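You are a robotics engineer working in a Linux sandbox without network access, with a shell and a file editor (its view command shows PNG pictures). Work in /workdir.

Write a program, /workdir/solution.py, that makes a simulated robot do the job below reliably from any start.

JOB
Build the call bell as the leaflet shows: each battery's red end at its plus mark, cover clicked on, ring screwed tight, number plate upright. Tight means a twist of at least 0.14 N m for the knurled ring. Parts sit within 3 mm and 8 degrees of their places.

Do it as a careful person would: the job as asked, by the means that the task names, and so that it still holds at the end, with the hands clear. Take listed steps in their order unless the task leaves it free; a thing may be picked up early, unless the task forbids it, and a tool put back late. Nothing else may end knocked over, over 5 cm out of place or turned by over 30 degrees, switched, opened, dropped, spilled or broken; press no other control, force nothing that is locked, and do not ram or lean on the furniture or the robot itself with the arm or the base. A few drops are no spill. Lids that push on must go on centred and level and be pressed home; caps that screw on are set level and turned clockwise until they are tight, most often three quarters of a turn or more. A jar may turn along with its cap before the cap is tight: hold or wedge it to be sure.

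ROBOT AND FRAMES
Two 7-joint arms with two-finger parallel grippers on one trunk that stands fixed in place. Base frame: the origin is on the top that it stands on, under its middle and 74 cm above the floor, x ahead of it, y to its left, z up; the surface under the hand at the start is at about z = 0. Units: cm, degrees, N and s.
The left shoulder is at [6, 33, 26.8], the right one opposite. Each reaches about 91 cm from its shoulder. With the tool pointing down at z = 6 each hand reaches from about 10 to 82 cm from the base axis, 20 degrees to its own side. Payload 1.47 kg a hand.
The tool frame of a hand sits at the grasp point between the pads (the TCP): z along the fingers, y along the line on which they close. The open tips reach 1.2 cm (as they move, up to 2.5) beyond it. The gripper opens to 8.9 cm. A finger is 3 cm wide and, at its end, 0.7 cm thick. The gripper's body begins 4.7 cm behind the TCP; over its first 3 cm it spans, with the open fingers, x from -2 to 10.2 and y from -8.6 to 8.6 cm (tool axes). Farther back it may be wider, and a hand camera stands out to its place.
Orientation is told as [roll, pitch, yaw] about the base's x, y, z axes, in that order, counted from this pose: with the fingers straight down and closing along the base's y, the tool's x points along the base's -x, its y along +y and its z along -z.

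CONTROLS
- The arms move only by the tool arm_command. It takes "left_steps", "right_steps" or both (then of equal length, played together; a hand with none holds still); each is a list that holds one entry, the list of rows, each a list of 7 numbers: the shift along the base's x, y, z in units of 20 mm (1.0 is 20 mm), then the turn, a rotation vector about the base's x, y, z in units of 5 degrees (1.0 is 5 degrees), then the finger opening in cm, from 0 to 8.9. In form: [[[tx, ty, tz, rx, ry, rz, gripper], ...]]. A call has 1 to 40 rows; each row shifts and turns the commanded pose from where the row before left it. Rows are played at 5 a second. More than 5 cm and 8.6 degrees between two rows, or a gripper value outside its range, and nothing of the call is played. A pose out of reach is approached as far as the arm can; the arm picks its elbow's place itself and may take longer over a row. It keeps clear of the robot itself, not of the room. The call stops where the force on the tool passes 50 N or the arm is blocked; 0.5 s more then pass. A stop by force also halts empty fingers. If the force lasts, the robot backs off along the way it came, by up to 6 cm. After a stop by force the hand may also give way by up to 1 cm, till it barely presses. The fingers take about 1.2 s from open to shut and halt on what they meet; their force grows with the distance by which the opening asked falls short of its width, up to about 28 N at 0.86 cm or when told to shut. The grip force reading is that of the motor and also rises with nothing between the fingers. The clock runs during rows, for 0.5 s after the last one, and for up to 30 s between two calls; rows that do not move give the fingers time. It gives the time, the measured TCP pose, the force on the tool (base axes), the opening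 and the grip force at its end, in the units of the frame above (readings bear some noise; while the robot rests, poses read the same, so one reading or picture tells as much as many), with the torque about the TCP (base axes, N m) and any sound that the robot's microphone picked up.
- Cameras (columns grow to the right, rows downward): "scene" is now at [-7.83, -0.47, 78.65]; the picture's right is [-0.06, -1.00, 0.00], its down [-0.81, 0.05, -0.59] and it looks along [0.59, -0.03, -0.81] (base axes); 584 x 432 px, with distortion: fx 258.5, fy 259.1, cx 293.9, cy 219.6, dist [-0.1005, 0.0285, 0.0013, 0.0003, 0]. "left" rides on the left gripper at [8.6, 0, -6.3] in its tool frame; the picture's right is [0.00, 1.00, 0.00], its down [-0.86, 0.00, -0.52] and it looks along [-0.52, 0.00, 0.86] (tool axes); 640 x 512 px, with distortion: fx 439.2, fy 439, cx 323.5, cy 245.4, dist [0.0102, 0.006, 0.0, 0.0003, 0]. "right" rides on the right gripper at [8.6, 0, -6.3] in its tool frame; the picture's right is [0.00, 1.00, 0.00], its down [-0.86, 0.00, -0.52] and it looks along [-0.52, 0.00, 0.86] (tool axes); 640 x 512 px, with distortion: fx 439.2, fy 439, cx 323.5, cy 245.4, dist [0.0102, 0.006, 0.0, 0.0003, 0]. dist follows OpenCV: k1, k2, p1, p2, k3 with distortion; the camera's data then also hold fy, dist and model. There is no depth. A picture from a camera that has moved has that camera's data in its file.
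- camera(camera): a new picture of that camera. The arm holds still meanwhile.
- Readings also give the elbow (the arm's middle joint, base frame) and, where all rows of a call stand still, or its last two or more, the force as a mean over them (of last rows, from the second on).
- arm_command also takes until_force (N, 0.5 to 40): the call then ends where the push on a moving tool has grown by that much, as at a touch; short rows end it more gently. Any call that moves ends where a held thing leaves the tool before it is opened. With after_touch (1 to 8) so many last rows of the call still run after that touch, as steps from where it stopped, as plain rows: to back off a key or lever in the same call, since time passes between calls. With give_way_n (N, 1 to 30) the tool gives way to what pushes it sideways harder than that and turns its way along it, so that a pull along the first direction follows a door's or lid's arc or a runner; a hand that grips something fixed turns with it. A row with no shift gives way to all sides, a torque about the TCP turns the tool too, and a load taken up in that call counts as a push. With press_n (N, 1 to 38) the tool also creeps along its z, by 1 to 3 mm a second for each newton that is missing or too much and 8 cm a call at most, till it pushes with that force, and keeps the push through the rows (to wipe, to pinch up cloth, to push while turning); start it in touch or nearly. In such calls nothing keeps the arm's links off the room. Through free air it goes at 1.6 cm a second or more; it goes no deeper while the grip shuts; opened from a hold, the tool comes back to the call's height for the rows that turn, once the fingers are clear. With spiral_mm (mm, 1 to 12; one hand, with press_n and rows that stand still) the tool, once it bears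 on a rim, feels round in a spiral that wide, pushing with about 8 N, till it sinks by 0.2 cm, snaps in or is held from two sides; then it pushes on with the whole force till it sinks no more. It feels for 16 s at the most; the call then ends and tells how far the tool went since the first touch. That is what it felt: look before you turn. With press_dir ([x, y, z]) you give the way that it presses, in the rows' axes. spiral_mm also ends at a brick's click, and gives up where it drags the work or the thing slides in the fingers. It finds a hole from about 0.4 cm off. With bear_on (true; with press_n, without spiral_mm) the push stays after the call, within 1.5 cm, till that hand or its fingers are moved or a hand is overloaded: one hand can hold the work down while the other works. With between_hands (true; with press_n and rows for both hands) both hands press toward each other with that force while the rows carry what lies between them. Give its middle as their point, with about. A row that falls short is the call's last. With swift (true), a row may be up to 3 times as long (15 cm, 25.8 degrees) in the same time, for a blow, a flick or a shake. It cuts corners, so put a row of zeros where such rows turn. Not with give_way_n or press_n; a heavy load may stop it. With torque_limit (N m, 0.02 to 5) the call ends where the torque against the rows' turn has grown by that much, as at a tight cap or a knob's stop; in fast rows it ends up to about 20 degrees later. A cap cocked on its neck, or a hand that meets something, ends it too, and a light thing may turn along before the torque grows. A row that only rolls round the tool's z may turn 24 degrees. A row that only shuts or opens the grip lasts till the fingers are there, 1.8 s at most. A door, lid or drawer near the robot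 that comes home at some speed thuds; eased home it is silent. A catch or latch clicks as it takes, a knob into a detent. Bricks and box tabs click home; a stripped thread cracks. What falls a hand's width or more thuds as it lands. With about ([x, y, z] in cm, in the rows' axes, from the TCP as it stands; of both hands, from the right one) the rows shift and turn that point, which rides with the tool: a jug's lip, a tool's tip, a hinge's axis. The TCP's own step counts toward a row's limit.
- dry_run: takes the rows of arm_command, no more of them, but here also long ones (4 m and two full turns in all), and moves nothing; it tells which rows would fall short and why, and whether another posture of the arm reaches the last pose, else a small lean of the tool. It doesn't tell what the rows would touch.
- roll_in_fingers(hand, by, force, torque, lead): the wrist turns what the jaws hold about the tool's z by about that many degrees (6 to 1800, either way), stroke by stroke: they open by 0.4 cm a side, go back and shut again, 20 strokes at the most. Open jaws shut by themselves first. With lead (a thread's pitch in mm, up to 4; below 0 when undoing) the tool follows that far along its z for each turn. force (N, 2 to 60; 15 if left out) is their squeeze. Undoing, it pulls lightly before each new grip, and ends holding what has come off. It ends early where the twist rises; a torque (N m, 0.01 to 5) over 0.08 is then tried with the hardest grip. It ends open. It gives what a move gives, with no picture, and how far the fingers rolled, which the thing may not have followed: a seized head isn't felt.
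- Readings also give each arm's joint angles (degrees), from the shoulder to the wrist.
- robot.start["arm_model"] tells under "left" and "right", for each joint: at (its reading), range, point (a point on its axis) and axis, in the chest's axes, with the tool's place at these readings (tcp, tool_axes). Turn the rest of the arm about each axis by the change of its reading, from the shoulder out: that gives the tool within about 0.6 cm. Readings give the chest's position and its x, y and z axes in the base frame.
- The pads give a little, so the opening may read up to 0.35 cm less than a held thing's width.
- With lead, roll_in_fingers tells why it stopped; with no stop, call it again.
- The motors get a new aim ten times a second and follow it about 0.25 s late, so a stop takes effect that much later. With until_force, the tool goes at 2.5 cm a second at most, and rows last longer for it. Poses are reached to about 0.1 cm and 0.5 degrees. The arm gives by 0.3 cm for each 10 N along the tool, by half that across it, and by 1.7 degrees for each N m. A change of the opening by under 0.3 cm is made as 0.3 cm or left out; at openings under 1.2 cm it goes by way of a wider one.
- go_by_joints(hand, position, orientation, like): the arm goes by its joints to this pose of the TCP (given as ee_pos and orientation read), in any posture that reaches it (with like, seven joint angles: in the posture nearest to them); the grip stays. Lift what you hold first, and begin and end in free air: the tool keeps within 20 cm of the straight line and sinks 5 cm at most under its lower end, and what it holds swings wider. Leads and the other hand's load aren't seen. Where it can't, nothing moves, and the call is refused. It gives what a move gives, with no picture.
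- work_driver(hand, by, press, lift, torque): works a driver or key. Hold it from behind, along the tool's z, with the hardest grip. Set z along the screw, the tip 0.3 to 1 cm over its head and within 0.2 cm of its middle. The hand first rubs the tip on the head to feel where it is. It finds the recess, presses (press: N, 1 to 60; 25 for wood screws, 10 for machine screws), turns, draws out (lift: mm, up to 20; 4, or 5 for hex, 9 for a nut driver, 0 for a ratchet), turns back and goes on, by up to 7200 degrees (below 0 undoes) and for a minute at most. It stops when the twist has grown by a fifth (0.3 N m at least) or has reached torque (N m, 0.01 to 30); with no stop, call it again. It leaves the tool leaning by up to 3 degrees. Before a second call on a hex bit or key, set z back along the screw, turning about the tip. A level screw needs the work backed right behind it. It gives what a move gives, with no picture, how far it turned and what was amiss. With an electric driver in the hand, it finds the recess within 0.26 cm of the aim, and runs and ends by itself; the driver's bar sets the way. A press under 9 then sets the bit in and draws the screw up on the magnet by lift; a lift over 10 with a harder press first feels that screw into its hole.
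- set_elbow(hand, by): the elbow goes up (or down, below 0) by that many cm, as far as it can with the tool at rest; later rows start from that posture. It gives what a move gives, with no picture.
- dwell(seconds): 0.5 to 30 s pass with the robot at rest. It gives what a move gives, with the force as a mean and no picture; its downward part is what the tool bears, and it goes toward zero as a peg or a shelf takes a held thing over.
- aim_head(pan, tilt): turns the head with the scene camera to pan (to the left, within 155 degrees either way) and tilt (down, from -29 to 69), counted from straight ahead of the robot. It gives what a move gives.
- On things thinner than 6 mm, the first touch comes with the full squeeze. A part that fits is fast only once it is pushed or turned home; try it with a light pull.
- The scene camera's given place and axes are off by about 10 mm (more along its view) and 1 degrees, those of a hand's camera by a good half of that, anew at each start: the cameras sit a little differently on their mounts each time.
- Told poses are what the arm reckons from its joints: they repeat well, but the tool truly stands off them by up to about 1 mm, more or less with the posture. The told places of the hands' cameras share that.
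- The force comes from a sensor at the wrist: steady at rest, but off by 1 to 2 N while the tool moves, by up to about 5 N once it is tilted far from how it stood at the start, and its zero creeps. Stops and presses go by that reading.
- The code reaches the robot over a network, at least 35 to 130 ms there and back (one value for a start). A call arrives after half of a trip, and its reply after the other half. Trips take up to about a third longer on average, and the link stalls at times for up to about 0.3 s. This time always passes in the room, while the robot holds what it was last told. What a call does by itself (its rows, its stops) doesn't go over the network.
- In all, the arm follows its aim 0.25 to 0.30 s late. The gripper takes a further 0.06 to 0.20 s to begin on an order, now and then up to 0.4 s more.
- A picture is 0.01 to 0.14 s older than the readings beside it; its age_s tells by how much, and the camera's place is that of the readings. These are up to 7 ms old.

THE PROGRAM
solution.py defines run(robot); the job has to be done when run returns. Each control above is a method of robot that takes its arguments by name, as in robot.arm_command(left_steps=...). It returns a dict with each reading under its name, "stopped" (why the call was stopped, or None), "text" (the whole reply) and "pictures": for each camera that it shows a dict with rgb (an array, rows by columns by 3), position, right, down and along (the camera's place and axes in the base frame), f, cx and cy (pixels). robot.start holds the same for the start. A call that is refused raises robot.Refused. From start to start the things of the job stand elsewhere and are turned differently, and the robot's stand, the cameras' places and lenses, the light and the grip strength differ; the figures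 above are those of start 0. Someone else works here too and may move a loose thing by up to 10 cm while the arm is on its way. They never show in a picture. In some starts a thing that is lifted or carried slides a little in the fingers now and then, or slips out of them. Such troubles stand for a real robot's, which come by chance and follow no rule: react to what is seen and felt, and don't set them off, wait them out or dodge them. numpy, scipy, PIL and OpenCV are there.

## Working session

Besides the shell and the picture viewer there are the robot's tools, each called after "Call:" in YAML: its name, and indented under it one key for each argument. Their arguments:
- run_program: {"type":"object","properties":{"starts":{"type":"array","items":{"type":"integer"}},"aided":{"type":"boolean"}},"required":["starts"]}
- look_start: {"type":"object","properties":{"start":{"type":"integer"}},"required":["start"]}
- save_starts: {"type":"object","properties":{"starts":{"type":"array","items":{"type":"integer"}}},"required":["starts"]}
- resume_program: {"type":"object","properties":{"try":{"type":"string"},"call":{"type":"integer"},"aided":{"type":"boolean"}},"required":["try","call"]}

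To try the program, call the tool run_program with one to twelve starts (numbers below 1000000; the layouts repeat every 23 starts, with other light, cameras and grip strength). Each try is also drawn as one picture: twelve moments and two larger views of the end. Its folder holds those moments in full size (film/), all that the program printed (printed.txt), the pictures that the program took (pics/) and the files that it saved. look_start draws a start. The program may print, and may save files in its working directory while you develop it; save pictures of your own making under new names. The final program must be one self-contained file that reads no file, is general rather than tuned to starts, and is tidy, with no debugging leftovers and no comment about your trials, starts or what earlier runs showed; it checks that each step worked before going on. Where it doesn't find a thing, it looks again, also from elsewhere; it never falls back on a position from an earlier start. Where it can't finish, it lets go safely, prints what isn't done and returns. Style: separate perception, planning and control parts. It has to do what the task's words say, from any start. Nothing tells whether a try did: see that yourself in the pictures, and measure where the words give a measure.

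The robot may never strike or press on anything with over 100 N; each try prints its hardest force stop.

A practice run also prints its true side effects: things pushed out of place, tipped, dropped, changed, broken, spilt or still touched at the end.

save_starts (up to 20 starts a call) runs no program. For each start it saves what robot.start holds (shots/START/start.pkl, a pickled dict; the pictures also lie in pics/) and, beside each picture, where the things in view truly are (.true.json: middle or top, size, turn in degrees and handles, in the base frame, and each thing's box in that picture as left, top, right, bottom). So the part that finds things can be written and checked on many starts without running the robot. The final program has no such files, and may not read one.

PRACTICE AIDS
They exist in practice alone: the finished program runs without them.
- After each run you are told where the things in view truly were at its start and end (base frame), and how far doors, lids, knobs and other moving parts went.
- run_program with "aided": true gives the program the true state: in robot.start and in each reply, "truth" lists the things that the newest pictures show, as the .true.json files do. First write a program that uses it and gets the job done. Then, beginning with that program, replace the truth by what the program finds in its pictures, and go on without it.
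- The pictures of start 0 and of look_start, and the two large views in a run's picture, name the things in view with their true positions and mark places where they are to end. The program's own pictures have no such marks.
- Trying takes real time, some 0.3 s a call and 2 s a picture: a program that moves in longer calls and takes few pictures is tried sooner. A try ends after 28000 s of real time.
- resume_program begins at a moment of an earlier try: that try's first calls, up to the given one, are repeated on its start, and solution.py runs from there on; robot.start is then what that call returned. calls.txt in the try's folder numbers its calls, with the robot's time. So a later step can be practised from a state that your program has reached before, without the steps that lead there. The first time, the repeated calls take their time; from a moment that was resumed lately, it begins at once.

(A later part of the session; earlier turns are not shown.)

```bash
cd /workdir && cat src/f_scout.py; cat st.py; cat dev_drop.py; cat dev.py
```

```text
# ======================================================================================
# The job: looking around
# ======================================================================================

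STATIONS = [(0, 38, 36), (0, 24, 8), (0, 46, 10), (0, 68, 10),
            (1, 26, -20), (0, 12, 14), (0, 62, 34), (0, 84, 8), (0, -10, 22),
            (1, 48, -32), (1, 76, -18), (1, 12, -12), (1, -10, -22)]
CLOSE = (20, 27, 36)
KIT = {"battery": 2, "cover": 1, "module": 1, "button": 1, "ring": 1, "plate": 1}


class Scout:
    """Takes the pictures that perception needs, and keeps the world up to date."""

    def __init__(self, link, mover):
        self.link, self.mover, self.planner, self.arms = link, mover, mover.planner, mover.arms
        self.world = self.planner.world
        pictures = link.robot.start["pictures"]
        self.cameras = {arm: Camera(inverse(arm.tool) @ told_pose(pictures[arm.hand])) for arm in self.arms}
        self.foot, self.fitted = Thing("foot"), []

    def robot_bodies(self, looking=None):
        bodies = [solid.corners() for solid in MAST]
        for arm in self.arms:
            bodies += arm.chain.bodies(arm.joints)[:1 if arm is looking else None]
        return bodies

    def snap(self, arm):
        picture = self.link.call("camera", camera=arm.hand)["pictures"][arm.hand]
        return View(self.cameras[arm], picture, arm.opening, self.robot_bodies(arm))

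    def look_at(self, arm, target, distances, earlier=(), **options):
        self.mover.travel(arm, self.planner.viewpoints(arm, target, distances, [view.eye for view in earlier], **options))
        if arm.load is None and arm.opening < 1:
            arm.open(4.0)
        return self.snap(arm)

    def overview(self):
        """A picture from the head."""
        self.link.call("aim_head", pan=10, tilt=60)
        view = View(Camera(), self.link.call("camera", camera="scene")["pictures"]["scene"], robot_bodies=self.robot_bodies())
        view.camera.table = table_colour([view])
        return view

    def tour(self, stations, earlier=()):
        """Wide views from those of the stations that can be reached; a camera's first ones also calibrate it."""
        views = []
        for index, x, y in stations:
            try:
                views.append(self.look_at(self.arms[index], np.array([x, y, 0.0]), [52], earlier, tilts=(0, 10, 20)))
            except NoWay:
                continue
        for camera in {view.camera for view in views if not view.camera.calibrated}:
            calibrate(camera, [view for view in views if view.camera is camera])
        return views

    def survey(self):
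        """Finds the whole kit and what stands around it; returns the ways to the plus marks."""
        self.mover.clear_view()
        overview, views, stations = self.overview(), self.tour(STATIONS[:4]), STATIONS[4:]
        while True:
            leaflets = search_for(Thing("leaflet"), views + [overview], [])[:1]
            feet = search_for(self.foot, views, leaflets)
            if leaflets and feet or not stations:
                break
            views += self.tour([stations.pop(0)])
        if not feet:
            raise Lost("the foot is nowhere to be seen")
        self.foot.frame = feet[0].frame
        fit_edges(self.foot, views, leaflets, ON_TABLE)
        for leaflet in leaflets:
            leaflet.frame = Search(leaflet, views, []).refine(leaflet.frame, (1.2, 1.2, 0, 0, 0, 2)).frame
        self.world.things, self.world.unseen = leaflets + [self.foot], 8.0
        while not self.take_stock(views) and stations:
            views += self.tour([stations.pop(0)])
        self.world.unseen = 0.0
        return self.read_marks()

    def take_stock(self, views):
        """Finds the boards, the parts and the cloth afresh; tells whether nothing is missing."""
        things = self.world.things = self.world.all("leaflet", "foot")
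        things += find_boards(views, things)
        for kind, count in list(KIT.items())[:-1]:
            things += search_for(Thing(kind), views, things)[:count]
        for board in self.world.all("parts board"):
            things += filter(None, [find_plate(board, views, self.world.besides(board))])
        for board in self.world.all("battery board"):
            face_cradles(board, views, self.world.besides(board))
        self.world.cloth = find_cloth(views, things)
        print("stock", [(t.kind, t.middle.round(1).tolist(), round(yaw_of(t.frame)), round(t.score, 2)) for t in things])  # DEV
        return all(len(self.world.all(kind)) == count for kind, count in KIT.items())

    def read_marks(self):
        """Looks at the foot from close by, till its pose and its plus marks are clear; returns the ways to the marks."""
        seen = []
        for _ in range(4):
            arm, views = self.close_views(self.foot.middle, seen)
            if self.refit(self.foot, views):
                seen += views
                ways = find_plus_marks(self.foot, seen)
                if ways:
                    return ways
            else:
                self.find_foot(arm, views[-1])
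                seen = []
        raise Trouble("the plus marks cannot be made out")

    def prepare(self, arm):
        """Makes sure that the arm's camera is calibrated."""
        stations = [station for station in STATIONS if self.arms[station[0]] is arm]
        while not self.cameras[arm].calibrated:
            if not stations:
                raise NoWay(f"the {arm.hand} camera could not be calibrated")
            self.tour([stations.pop(0)])

    def find_again(self, thing, arm, views):
        """Searches for a thing that is not where it was: in these views, then around its last place, then everywhere."""
        def tries():
            yield views
            wide = []
            for distance in (38, 48):
                if self.planner.viewpoints(arm, thing.middle, [distance]):
                    wide.append(self.look_at(arm, thing.middle, [distance], wide))
                    yield wide
            for stations in 2 * [STATIONS[:4], STATIONS[5:9], STATIONS[4:5] + STATIONS[9:]]:
                latest = self.tour([each for each in stations if arm.load is None or self.arms[each[0]] is arm], wide)
                wide = wide + latest
                yield latest

        others = self.world.besides(thing)
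        on_foot = self.world.besides(thing, self.foot) + [Thing(kind, self.foot.frame @ seat) for kind, seat in self.fitted]
        for group in filter(None, tries()):
            found = search_for(thing, group, others)
            if not found and thing is not self.foot:
                found = search_for(thing, group, on_foot, lambda places: self.foot.distance(places) < 1.0, FOOT_LEVELS)
            if not found and thing.kind == "plate":
                found = [plate for board in self.world.all("parts board") if (plate := find_plate(board, group, self.world.besides(board, thing)))]
            print("again", thing.kind, [(t.middle.round(1).tolist(), round(t.score, 2)) for t in found])  # DEV
            if found:
                thing.frame = found[0].frame
                return
        raise Lost(f"the {thing.kind} is nowhere to be seen")

    def close_views(self, target, earlier=()):
        """Two close views of a spot from different sides, by the working arm if it can."""
        for arm in self.mover.by_turns():
            if self.planner.viewpoints(arm, target, CLOSE):
                with suppress(NoWay):
                    self.prepare(arm)
                    first = self.look_at(arm, target, CLOSE, earlier)
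                    return arm, [first, self.look_at(arm, target, CLOSE, [*earlier, first])]
        raise NoWay("no hand can get a look at it")

    def locate(self, part, seats):
        """Finds exactly how a part lies, which may be in one of these seats on the foot, and the things beside it."""
        doubtful = []
        for _ in range(6):
            expected, (arm, views) = part.frame, self.close_views(part.middle, doubtful)
            if self.foot.distance(part.middle) < 3.5 and not self.refit(self.foot, views):
                self.find_foot(arm, views[-1])
            scores = pin_down(part, views, self.world.besides(part), [self.foot.frame @ seat for seat in seats])
            print("locate", part.kind, part.middle, "yaw %.1f tilt %.1f" % (yaw_of(part.frame), angle_between(part.frame[:3, 2], UP)), scores)  # DEV
            if scores.min() > 0.33 and scores.mean() > 0.57:
                for board in self.world.all("battery board", "parts board"):
                    if board.distance(part.middle) < 3.5 and self.refit(board, views) and board.shape.studs:
                        face_cradles(board, views, self.world.besides(board))
                        print("   board", board.middle, yaw_of(board.frame))  # DEV
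                return
            part.frame, part.astray = expected, True
            doubtful = views if scores.max() > 0.5 and not doubtful else []
            if not doubtful:
                self.find_again(part, arm, views[-1:])
        raise Trouble(f"the {part.kind} cannot be made out clearly")

    def refit(self, thing, views):
        """Corrects the pose of the foot or a board; tells whether the views show it about where it was."""
        fit = thing.at(thing.frame)
        shares = fit_edges(fit, views, self.world.besides(thing), ON_TABLE, (8, 5, 3, 1.5))
        print("   refit", thing.kind, shares, np.r_[difference(fit.frame, thing.frame)])  # DEV
        if shares.mean() > 0.35:
            thing.frame = standing(*fit.frame[:2, 3], 0, yaw_of(fit.frame))
        return shares.mean() > 0.35

    def find_foot(self, arm, view):
        """Finds the foot after it has been moved."""
        for _ in range(3):
            self.find_again(self.foot, arm, [view])
            view = self.look_at(arm, self.foot.middle, [26, 34])
            if follow_foot(self.foot, view, self.world.besides(self.foot)):
                return
        raise Trouble("the foot cannot be made out clearly")

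    def check_foot(self, arm, view):
        """Corrects the foot's pose by a view from above it, or finds it again and gives up the present move."""
        if not follow_foot(self.foot, view, self.world.besides(self.foot)):
            self.find_foot(arm, view)
            raise Trouble("the foot has been moved")

    def check_part(self, arm, part):
        """Corrects a part's pose by a view from right above it."""
        view, seen = self.snap(arm), part.at(part.frame)
        share = fit_edges(seen, [view], self.world.besides(part), (0.15, 0.15, 0.01, 0.3, 0.3, 2), (6, 4, 2, 1.5))[0]
        print("   check", part.kind, "%.2f" % share, np.r_[difference(seen.frame, part.frame)])  # DEV
        if share < 0.33 or np.linalg.norm(seen.middle - part.middle) > 0.45:
            part.astray = True
            raise Trouble(f"the {part.kind} is no longer where it was")
        part.frame = seen.frame

    def note_load(self, arm, doubt=0.12):
        """Notes how a part sits in the fingers while it rests on its support."""
        view = self.snap(arm)
        arm.load.frame = view.tool @ arm.hold
        take_imprint(arm.load, view, self.world.besides(arm.load), doubt)
        arm.hold, arm.slid = inverse(view.tool) @ arm.load.frame, False

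    def check_load(self, arm):
        """Finds how the load sits in the fingers by now, unless it is the plate, which shows only its edge; returns the view."""
        view = self.snap(arm)
        arm.load.frame = view.tool @ arm.hold
        if arm.load.kind != "plate":
            arm.slid |= fit_load(arm.load, view)
            arm.hold = inverse(view.tool) @ arm.load.frame
        return view

    def mount(self, part, seat):
        """Notes that a part now belongs to the foot."""
        self.world.things.remove(part)
        self.fitted.append((part.kind, seat))
        self.foot.shape = foot_shape([(SHAPES[kind], frame) for kind, frame in self.fitted])


"""load a planner state: from st import *; P,part,foot,goals=state('025_start19',221)"""
from lab import *
import os
class Fake:
    def __init__(s,st): s.start=st
def state(run,n):
    d=pickle.load(open('runs/%s/state%03d.pkl'%(run,n),'rb')); link=Link(Fake(pickle.load(open('runs/%s/start.pkl'%run,'rb'))))
    arms=[Arm(link,h) for h in('left','right')]; link.readings=d['last']; w=World(); w.unseen=0
    w.things=[Thing(k,f) for k,f in d['things']]; w.cloth=None if d['cloth'] is None else cKDTree(d['cloth'])
    for a,r in zip(arms,d['rests']): a.rest=r
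    return Planner(w,arms),w.things[d['part']],w.first('foot'),d['goals']
def why(P,part,ways):
    for arm in P.arms:
        gs=[Grip(part,*w) for w in ways]; tools=np.array([part.frame@g.grasp for g in gs])
        low,ok=arm.chain.postures(tools); high,ok2=arm.chain.solve(shift(z=PICK_LIFT)@tools@shift(z=-PICK_BACK),low); rows=[]
        for w,g,t,q,qh,o,o2 in zip(ways,gs,tools,low,high,ok,ok2):
            f,body=gripper_points(g.wide); H=apply(t,body); c,r=arm.chain.spheres(q)
            rows.append((min(P.gaps(apply(t,f),[part]).min(),P.robot_gaps(arm,apply(t,f)).min()-.6),P.gaps(H,[part]).min()-.5,P.robot_gaps(arm,H).min()-1.08,P.berth_gaps(arm,H).min(),o-.5,o2-.5,(np.linalg.norm(H[:,None]-c[0,:2],axis=-1)-8).min(),(P.robot_gaps(arm,c[:,3:])-r[3:]).min()+1,(P.berth_gaps(arm,c)-r).min(),(P.gaps(c,[part])-r).min()-.5))
        rows=np.array(rows); print(arm.hand,len(ways),part.middle,round(yaw_of(part.frame)),dict(zip('near hand own berth ik ik2 upper armown armberth arm'.split(),np.cumprod(rows>0,1).sum(0).tolist())))
if __name__=='__main__':
    for a in sys.argv[1:]:
        r,n=a.split(':'); P,part,foot,goals=state(r,int(n)); pl=P.free_places(part,foot); print(a,part.kind,'places',len(pl)//8,[p[:2,3].round().tolist() for p in pl[::8]])
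        for ways in ways_to_hold(part):
            if len(ways): why(P,part,ways)
        t=time.time(); print([(p.arm.hand,round(p.cost,1)) for p in P.transfers(P.arms,part,goals,pl)[:4]],round(time.time()-t,1))


# ---- test scenario: overturn the parts first, then build (not part of the final program) ----
_ways, _ginit, _shelving, _placing = ways_to_hold, Grip.__init__, Planner.shelving, Planner.placing
_REV = [False]
def ways_to_hold(part):
    if _REV[0] and part.upright and part.kind != 'plate':
        headings = range(0, 360, 90) if part.shape.axis is None else ALL_ROUND
        return holds(headings, TIPPING_LEANS, (0, -0.45, -0.8)), holds(headings, LEANS)
    return _ways(part)
def _init(self, part, heading=0, *a):
    _ginit(self, part, heading, *a)
    if _REV[0] and part.kind != 'plate':
        lie = turn(z=-heading) @ part.lie; t = 90 if part.upright else HANDLING[part.kind].tipping
        self.lies = [part.shape.resting(f) for f in [turn(y=w * t) @ lie for w in (-1, 1)] if f[2, 2] < lie[2, 2] - 0.5] + [part.lie]
Grip.__init__ = _init
def _shelve(self, arm, part, grip, places, hold=None):
    c, g, j = _shelving(self, arm, part, grip, places, hold)
    if _REV[0] and c < np.inf and g[2, 2] > 0.9: c += 8
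    return c, g, j
Planner.shelving = _shelve
def _overturn(b, kind, sign):
    part = b.world.first(kind); goals = b.goals; b.goals = lambda part: [shift(z=-50)]
    for k in range(4):
        try:
            b.scout.locate(part, [])
            print('SCEN', kind, k, [t for t in _P[0].truth or [] if _NAMES.get(t['name']) == kind])
            if k: b.scout.look_at(b.mover.active, part.middle, [45])
            if part.frame[2, 2] < -0.8 or kind == 'plate' and k or k == 3: break
            arm = b.pick(part)
            if kind != 'plate':
                b.set_aside(arm); continue
            c, goal, joints = b.planner.placing(arm, part, arm.grip, [p @ turn(x=sign * 20) for p in b.planner.free_places(part, b.foot)], arm.hold)
            b.mover.travel(arm, [joints]); arm.feel(shift(z=-0.5) @ goal @ inverse(arm.hold), 2); arm.unload(); arm.open(5); arm.rise(7)
            part.frame = goal @ turn(x=-sign * 20) @ shift(z=0.24) @ turn(x=sign * 90)
        except Trouble as t:
            print('SCEN trouble', kind, t)
            if b.mover.active.load is not None: b.set_down(b.mover.active)
            if isinstance(t, Lost): break
    part.astray = True; b.goals = goals; b.restaged.clear()
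_survey = Scout.survey
_B = []
_binit = Builder.__init__
def _bi(self, robot): _binit(self, robot); _B.append(self)
Builder.__init__ = _bi
def _sv(self):
    r = _survey(self); b = _B[0]; _REV[0] = True
    sign = 1 if int(abs(self.foot.frame[0, 3]) * 10) % 2 else -1
    for kind in ('plate', 'module', 'button', 'ring', 'cover'): _overturn(b, kind, sign)
    _REV[0] = False; print('SCEN end')
    return r
Scout.survey = _sv


# ---- development wrapper (not part of the final program) ----
import pickle as _pickle, time as _time
np.set_printoptions(precision=2, suppress=True, linewidth=200)
import builtins as _b
_log = None; _P = []
def print(*a, **k):
    global _log
    if _log is None: _log = open('log.txt', 'w', buffering=1)
    _b.print(*a, file=_log)
    if str(a[0]).startswith(('Not done', 'The call bell')): _b.print(*a)
class _Proxy:
    def __init__(s, robot):
        s._r = robot; s.start = robot.start; s.Refused = robot.Refused; s.last = robot.start; s.n = 0; s.calls = 0; s.tag = ''; s.cpu = _time.process_time()
    def __getattr__(s, name):
        def call(**k):
            s.calls += 1
            cpu = _time.process_time() - s.cpu
            try:
                o = getattr(s._r, name)(**k)
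            except s.Refused as e:
                print('   #%d %s REFUSED %s' % (s.calls, name, str(e)[:200]), np.array(k.get('position', [0])), np.array(k.get('like', [0]))); raise
            if 'left_ee_pos' in o: s.last = o
            if name == 'camera':
                s.truth = o.get('truth'); s.n += 1; c = k['camera']; p = dict(o['pictures'][c])
                cv2.imwrite('v%03d.png' % s.n, p.pop('rgb')[:, :, ::-1])
                _pickle.dump(dict(camera=c, picture=p, truth=o.get('truth'), tag=s.tag, last={a: b for a, b in s.last.items() if a not in ('pictures', 'truth', 'arm_model')}), open('v%03d.pkl' % s.n, 'wb'))
                print('   #%d picture %d %s cpu %.1f' % (s.calls, s.n, c, cpu))
            elif name in ('arm_command', 'go_by_joints'):
                h = k.get('hand') or ('left' if 'left_steps' in k else 'right')
                extra = [l[:230].replace('the force on the tool changed by as much as was asked; the commanded pose now lies on the row\'s line, as far along as the tool go','TOUCH') for l in o['text'].split('\n') if not l.startswith(('left_', 'right_', 'clock', 'chest', 'head')) and 'joints allow' not in l and not l.startswith('stops so far')]
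                opts = {a: b for a, b in k.items() if a not in ('left_steps', 'right_steps', 'hand', 'position', 'orientation', 'like')}
                print('   #%d t%.0f cpu%.1f %s %s' % (s.calls, o['clock'], cpu, name[:2], h[0]), o[h + '_ee_pos'], o[h + '_orientation'], 'F', o[h + '_ft_force'], 'Mz', o[h + '_moment'][2], 'w', o[h + '_grip_width'],
                      *(['q', np.round(o[h + '_joint angles']).astype(int).tolist(), 'dq', int(np.abs(np.array(o[h + '_joint angles']) - k['like']).max())] if 'like' in k else []), opts or '', extra or '')
            s.cpu = _time.process_time()
            return o
        return call
_run = run
def run(robot):
    _pickle.dump({a: b for a, b in robot.start.items() if a != 'pictures'}, open('start.pkl', 'wb'))
    try:
        _P.append(_Proxy(robot)); _run(_P[0])
    except Exception:
        import traceback; print(traceback.format_exc()); raise
_transfers = Planner.transfers
def _dump(self, arms, part, goals, asides):
    link = arms[0].link; w = self.world
    _pickle.dump(dict(things=[(t.kind, t.frame) for t in w.things], part=w.things.index(part), cloth=None if w.cloth is None else w.cloth.data, goals=goals,
                      rests=[a.rest for a in self.arms], last={a: b for a, b in link.readings.items() if a not in ('pictures', 'truth', 'arm_model')}), open('state%03d.pkl' % link.robot.calls, 'wb'))
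    return _transfers(self, arms, part, goals, asides)
Planner.transfers = _dump
_fit_load, _imprint = fit_load, take_imprint
_loads = []
def _note(tag, part, view, before):
    _loads.append(dict(tag=tag, kind=part.kind, n=_P[0].n, before=before, after=part.frame, error=view.camera.error, imprint=part.imprint)); _pickle.dump(_loads, open('loads.pkl', 'wb'))
def fit_load(part, view):
    before = part.frame; r = _fit_load(part, view); _note('fit', part, view, before); _truth(part); return r
def take_imprint(part, view, *a):
    before = part.frame; _imprint(part, view, *a); _note('imprint', part, view, before); _truth(part)
_NAMES = {'bell battery': 'battery', 'battery cover': 'cover', 'radio module': 'module', 'bell button': 'button', 'knurled ring': 'ring', 'table number plate': 'plate'}
def _truth(part):
    c = [np.array(t['centre']) - part.middle for t in _P[0].truth or [] if _NAMES.get(t['name']) == part.kind]
    if c: print('      true-est', min(c, key=np.linalg.norm))
```

```bash
cd /workdir && sed -n 1,250p src/b_models.py
```

```text
# ======================================================================================
# Models: the things of the kit, the gripper and the arms
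# ======================================================================================

OVER = turn(y=180)


class Falls:
    """What a part is like when it has fallen: the turns that lead to its other lies, and its paint in those.

    pattern gives points on one face that show edges, by which that face is told from its like.
    """

    def __init__(self, turns=(), pattern=(), paint=None):
        self.turns, self.pattern, self.paint = turns, np.reshape(pattern, (-1, 3)), paint


class Shape:
    """What a kind of thing is made of, in its own frame.

    solids show their edges, marks are outlines on them, studs only stand in the way;
    paint gives points that look like each colour from above and from the sides;
    a soft shape shows only its silhouette; mistakes are the turns by which a first guess may be off;
    a round shape has an axis, 0 for x or 2 for z.
    """

    def __init__(self, solids, paint, marks=(), studs=(), soft=False, mistakes=(0,), axis=None, falls=Falls()):
        self.solids, self.marks, self.studs = list(solids), list(marks), list(studs)
        self.paint = {colour: np.array(points, float) for colour, points in paint.items()}
        self.soft, self.mistakes, self.axis, self.falls = soft, mistakes, axis, falls
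        self.corners = np.concatenate([piece.corners() for piece in self.solids or self.marks])
        self.middle = (self.corners.min(0) + self.corners.max(0)) / 2
        self.top = self.corners[:, 2].max()
        self.reach = np.linalg.norm(self.corners - self.middle, axis=1).max()
        self.skin = np.concatenate([piece.skin(1.2) for piece in self.solids or self.marks])
        self.lies = [np.eye(4)] + [self.resting(fall) for fall in falls.turns]

    def resting(self, frame):
        """That pose, shifted so that the shape rests on the level zero with its middle above the origin."""
        return shift(*-apply(frame, self.middle)[:2], -apply(frame, self.corners)[:, 2].min()) @ frame


def around(centre, half):
    return centre - half, centre + half


def rings(*circles):
    return np.concatenate([radius * circle(12) + height * UP for radius, height in circles])


def spread_over(half_x, half_y, heights, count=5):
    return grid(np.linspace(-half_x, half_x, count), np.linspace(-half_y, half_y, count), heights)


HOLDER, COLLAR, SLOT = (3.7, -1.2), (-3.7, -1.2), (0.0, 3.9)
FLOOR = 1.4
BAYS = (HOLDER[0] - 1.35, HOLDER[0] + 1.35)


def posts(bays, y, zs):
    """The eight posts that keep two batteries from rolling."""
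    return [Box(around(bay + dx, 0.15), around(y + dy, 0.3), zs) for bay, dx, dy in grid(bays, (-0.9, 0.9), (-1.8, 1.8))]


def foot_shape(fitted=()):
    """The foot with the parts that have been fitted to it, given as pairs of a shape and its seat."""
    base = Box(around(0, 7.46), around(0, 4.97), (0.22, 1.3))
    holder = Box(around(HOLDER[0], 2.46), around(HOLDER[1], 2.86), (FLOOR, 1.66))
    slot = Box(around(SLOT[0], 3.25), around(SLOT[1], 0.6), (FLOOR, 2.35))
    mouth = Mark(grid(around(SLOT[0], 2.96), around(SLOT[1], 0.3), [2.35])[[0, 1, 3, 2, 0]])
    solids, studs = [base, holder, slot, Drum(2.36, (FLOOR, 1.96), COLLAR, 2.02)], posts(BAYS, HOLDER[1], (1.7, 2.4))
    studs += [Box(around(bay, 0.45), around(HOLDER[1] + end, 0.1), (1.7, 2.7)) for bay, end in grid(BAYS, (-2.62, 2.62))]
    top = spread_over(6.7, 4.2, [1.3], 7)
    top = top[(holder.distance(top) > 1.0) & (np.linalg.norm(top[:, :2] - COLLAR, axis=1) > 3.0 * bool(fitted))]
    paint = {"dark": top} if fitted else {"dark": top, "white": spread_over(1.9, 0.8, [1.7], 4) + (*HOLDER, 0)}
    for shape, seat in fitted:
        (solids if "grey" in shape.paint else studs).extend(solid.moved(seat) for solid in shape.solids)
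        if "grey" in shape.paint:
            paint["grey"] = apply(seat, shape.paint["grey"])
    return Shape(solids, paint, [mouth], studs, mistakes=(0, 60, 120, 180, 240, 300) if fitted else (0,))


def battery_shape():
    """A battery that lies along x, with its red end ahead."""
    axle = shift(z=0.7) @ turn(y=90)
    paint = {"dark": apply(axle, rings((0.35, -2), (0.35, -1), (0.35, 0.1))), "red": apply(axle, rings((0.35, 1.4), (0.35, 2)))}
    return Shape([Drum(0.68, zs).moved(axle) for zs in ((-2.44, 0.83), (0.83, 2.44))], paint, axis=0)


def leaflet_shape():
    slope, length = np.degrees(np.arctan2(9.65, 26.5)), np.hypot(9.65, 26.5)
    sheets = [Box((-21, 21), (-0.05, 0.05), (-length, 0)).moved(shift(z=26.5) @ turn(x=side * slope)) for side in (-1, 1)]
    face = grid(np.linspace(-19.5, 19.5, 9), [0], np.linspace(-12.5, 12.5, 6))
    return Shape(sheets, {"print": np.concatenate([apply(sheet.frame, face) for sheet in sheets])})


def fingers_shape():
    """The wide open fingers in the tool frame, with the outline that they show to the hand camera."""
    lines = np.array([[(-1.603, 4.523, -1.48), (-1.611, 4.523, 0.52)], [(-0.903, 4.523, 1.216), (0.997, 4.523, 1.224)],
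                      [(1.397, 4.72, 1.214), (1.397, 5.08, 1.214)], [(1.514, 5.216, 0.632), (1.517, 5.216, -0.168)]])
    return Shape([], {"dark": grid((-1.1, 0, 1.1), (-4.55, 4.55), (-1, 0, 0.9))},
                 [Mark(line * (1, side, 1)) for line in lines for side in (-1, 1)])


def cover_shape():
    rim = Mark(grid(around(0, 2.57), around(0, 2.97), [0])[[0, 1, 3, 2, 0]]).skin(0.4)
    falls = Falls([OVER, turn(x=90), turn(x=-90), turn(y=90), turn(y=-90)], rim, {"drab": spread_over(2.4, 2.8, [0.4, 1.8], 4)})
    return Shape([Box(around(0, 2.78), around(0, 3.18), (0, 2.15))], {"grey": spread_over(2.4, 2.8, [2.15])},
                 mistakes=range(0, 180, 30), falls=falls)


def plate_shape():
    heading = grid(np.linspace(-1.8, 1.8, 10), (-0.24, 0.24), (4.7, 5.2))
    margins = np.r_[grid((-2.4, 2.4), [0], (1.5, 2.5, 3.5)), spread_over(2.4, 0, [0.4])[::5]]
    falls = Falls([turn(x=90), turn(x=-90)], heading, {"blank": margins, "ink": np.r_[heading[::3], grid([0], [0], (2, 3, 4))]})
    return Shape([Box(around(0, 2.88), around(0, 0.24), (0, 5.98))], {"cream": spread_over(2.5, 0, [1.6, 3.5, 5.5, 5.9])}, falls=falls)


SHAPES = {
    "fingers": fingers_shape(),
    "foot": foot_shape(),
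    "battery": battery_shape(),
    "cover": cover_shape(),
    "module": Shape([Drum(1.95, (0.08, 1.6)), Drum(0.29, (1.6, 2.0))], {"green": rings((1.65, 0.35), (1.65, 1.3), (1, 1))},
                    axis=2, falls=Falls([OVER, turn(y=-90)], rings((0.9, 1.6), (1.2, 1.6), (1.5, 1.6)))),
    "button": Shape([Drum(1.96, (0.03, 0.18)), Drum(1.56, (0.18, 1.44))], {"red": rings((1.7, 0.1), (1.3, 1.2), (1, 0.5))},
                    soft=True, axis=2, falls=Falls([OVER, turn(y=-106)], rings((0.15, 1.44), (0.3, 1.44), (0.45, 1.44)))),
    "ring": Shape([Drum(2.8, (0.03, 2.18), bore=1.65)], {"brass": rings((2.5, 0.4), (2.5, 1.9), (2.05, 2.15))},
                  axis=2, falls=Falls([OVER, turn(y=-90)], 2.45 * circle(36))),
    "plate": plate_shape(),
    "battery board": Shape([Box(around(0, 6.96), around(0, 9.47), (0, 0.96))], {"wood": spread_over(6.2, 8.7, [1], 7)},
                           studs=posts((-2.5, 2.5), -5, (1, 1.7)), mistakes=(0, 45, 90, 135)),
    "parts board": Shape([Box(around(0, 8.46), around(0, 9.46), (0, 0.96)), Box(around(0, 3.23), around(7.5, 0.58), (1, 1.97))],
                         {"wood": spread_over(7.7, 8.7, [1], 7)}, mistakes=range(0, 360, 45)),
    "leaflet": leaflet_shape(),
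}
PARTS = ("battery", "cover", "module", "button", "ring", "plate")
STAND = shift(0, 7.5, 1.0)


class Thing:
    """A thing on the table, as far as the robot knows it.

    While it is held, the imprint stands for its outline. A part that is astray may lie in any way.
    """

    def __init__(self, kind, frame=np.eye(4)):
        self.kind, self.shape, self.frame = kind, SHAPES[kind], frame
        self.score, self.imprint, self.astray = 0.0, None, False

    def at(self, frame):
        """The same thing in another pose."""
        result = copy.copy(self)
        result.frame = frame
        return result

    @property
    def middle(self):
        return apply(self.frame, self.shape.middle)

    @property
    def lie(self):
        """The one of the shape's lies that is nearest to its pose."""
        return max(self.shape.lies, key=lambda lie: lie[2, :3] @ self.frame[2, :3])

    @property
    def upright(self):
        return self.lie is self.shape.lies[0]

    @property
    def up(self):
        """The way that leads off the face on which it lies."""
        return self.frame[:3, :3] @ self.lie[2, :3]

    @property
    def heights(self):
        return apply(self.frame, self.shape.corners)[:, 2]

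    def distance(self, points):
        local = apply(inverse(self.frame), points)
        return np.min([solid.distance(local) for solid in self.shape.solids + self.shape.studs], axis=0)

    def may_hide(self, eye, points):
        rays, to_middle = unit(points - eye), self.middle - eye
        return (np.linalg.norm(np.cross(rays, to_middle), axis=1) < self.shape.reach + 1).any()

    def hides(self, eye, points, swell):
        back = inverse(self.frame)
        eye, points = apply(back, eye), apply(back, points)
        return np.any([solid.hides(eye, points, swell) for solid in self.shape.solids + self.shape.studs], axis=0)


class World:
    """All that has been found on the table; up to the height unseen, there may be more."""

    def __init__(self):
        self.things = []
        self.cloth = None
        self.unseen = 28.0

    def all(self, *kinds):
        return [thing for thing in self.things if thing.kind in kinds]

    def first(self, kind):
        return next(iter(self.all(kind)), None)

    def besides(self, *things):
        return [thing for thing in self.things if thing not in things]


MAST = [Drum(4.8, (0, 4.8)), Drum(4.2, (4.8, 8)), Box((-14, 7.1), (-2.6, 2.6), (8, 10.8)), Box((-10, 2.2), (-2.2, 2.2), (10.8, 70))]
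EASY_RANGE = np.array([(-170, 170), (-63, 110), (-90, 90), (29, 170), (-170, 170), (-90, 170), (-166, 166)])
WIDE_OPEN = 8.9
PAD_HALF = 1.55
CAMERA_MOUNT = shift(8.6, 0, -6.3) @ turn(y=-31.1) @ turn(z=90)


def tip_depth(opening):
    """How far the fingertips reach beyond the TCP; they swing on links."""
    return np.sqrt(5.5 ** 2 - ((opening - 1.9) / 2) ** 2) - 3.0


def finger_boxes(opening):
    tip, inner = tip_depth(opening), opening / 2
    boxes = []
    for side in (-1, 1):
        boxes.append(Box(around(0, PAD_HALF), side * np.array([inner, inner + 0.7]), (tip - 4.2, tip)))
        boxes.append(Box((-0.95, 0.95), side * np.array([inner + 0.7, inner + 1.25]), (tip - 4.2, tip - 1.0)))
    return boxes


def link_boxes(opening):
    tip, inner = tip_depth(opening), opening / 2
    return [Box((-1.9, 1.9), side * np.array([inner + 0.3, inner + 3.0]), (-4.7, tip - 3.4)) for side in (-1, 1)]


def body_boxes(opening):
    knuckle = 5.5 + 0.35 * opening
    return link_boxes(opening) + [Box((-3.4, 3.4), (-5.2, 5.2), (-15, -4.7)), Box((-1.9, 1.9), (-knuckle, knuckle), (-9, -4.5)),
                                  Box((3.4, 11.1), (-1.9, 1.9), (-9.6, -5.5)), Box((-5.8, -3.4), (-2.5, 2.5), (-11, -7))]


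@lru_cache
def fingertip_points(opening):
    """Points close together on the ends of the fingers, in the tool frame."""
    points = np.concatenate([box.skin(0.27) for box in finger_boxes(opening)[::2]])
    return points[points[:, 2] > tip_depth(opening) - 1.4]


@lru_cache
```

```bash
cd /workdir && ls runs | tail -8; cat sc.py; python sc.py 026_start26 690 760 | cut -c1-220
```

```text
024_start24
024_start3
024_start4
024_start7
025_start19
025_start24
026_start24
026_start26
"""compact story of a run: python sc.py run [from to]"""
import sys,re,glob,numpy as np
r=glob.glob('runs/'+sys.argv[1])[0]; a,b=(int(sys.argv[2]),int(sys.argv[3])) if len(sys.argv)>3 else (0,1e9); n=pic=0; out=''; ori=''
for l in open(r+'/log.txt'):
    m=re.match(r'\s+#(\d+)',l); n=int(m.group(1)) if m else n
    p=re.search(r'picture (\d+)',l); pic=int(p.group(1)) if p else pic
    if not a<=n<=b: continue
    m=re.match(r'\s+#\d+ t\d+ \S+ \w\w (\w) \[.*?\] \[(.*?)\].* w (\S+)',l)
    if m: ori='%s%.0f w%s'%(m.group(1),float(m.group(2).split(',')[1]),m.group(3))
    m=re.match(r'locate (\w+) \[(.*?)\] yaw (\S+) tilt (\S+) \[(.*?)\]',l)
    if m: out+='\n%d/p%d %s (%s) y%.0f t%.0f s%s'%(n,pic,m.group(1)[:3],' '.join('%.1f'%float(x) for x in m.group(2).split()),float(m.group(3)),float(m.group(4)),'/'.join('%.0f'%(100*float(x)) for x in m.group(5).split()))
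    elif l.startswith('plans'): out+=' plan '+''.join(re.findall(r'float64\((.*?)\)',l)[:1])
    elif 'imprint' in l: out+=' held %s i%s'%(ori,l.split()[2])
    elif l.startswith('   check'): out+=' chk'+l.split()[2]
    elif l.startswith('   placing'): out+=' pl'+l.split()[1]
    elif 'first touch' in l: out+=' touch'+l.split()[2]
    elif 'after spiral' in l: out+='>'+l.split()[2]
    elif l.startswith('   pressed'): out+=' pressed'+l.split()[1]
    elif l.startswith('   stroke'): out+=' st'+l.split()[1]+':'+l.split()[4]
    elif l.startswith('   load') and re.search(r'change \[[^\]]*[1-9]',l): out+=' SLID'+re.sub(r'\s+',' ',l.split('change')[1]).rstrip()
    elif l.startswith('again'): out+=' again'+re.sub(r'\s','',''.join(re.findall(r'\((.*?)\)',l)[:1]))
    elif re.match(r'\w+: |SCEN trouble|SCEN end|Not done|The call|Trace|  File|\w+Error',l): out+=' ['+l.strip().split(': ')[-1].replace('SCEN trouble ','')[:48]+']'
print(out)
 held  i0.98 plinf
704/p156 rin (34.0 29.8 2.8) y-4 t90 s82/77 plan 15.6 chk0.97 held l-0 w5.49 i0.97 plinf
721/p160 rin (42.0 30.0 2.8) y85 t90 s78/77 plan 16.1 chk0.86 held l-0 w5.49 i0.95 plinf
740/p164 rin (34.0 29.7 2.8) y-6 t90 s79/74 plan 15.6 chk0.86 held l-1 w5.4 i0.86 plinf
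758/p168 rin (42.0 30.0 2.8) y-95 t90 s74/76 plan 16.1
```

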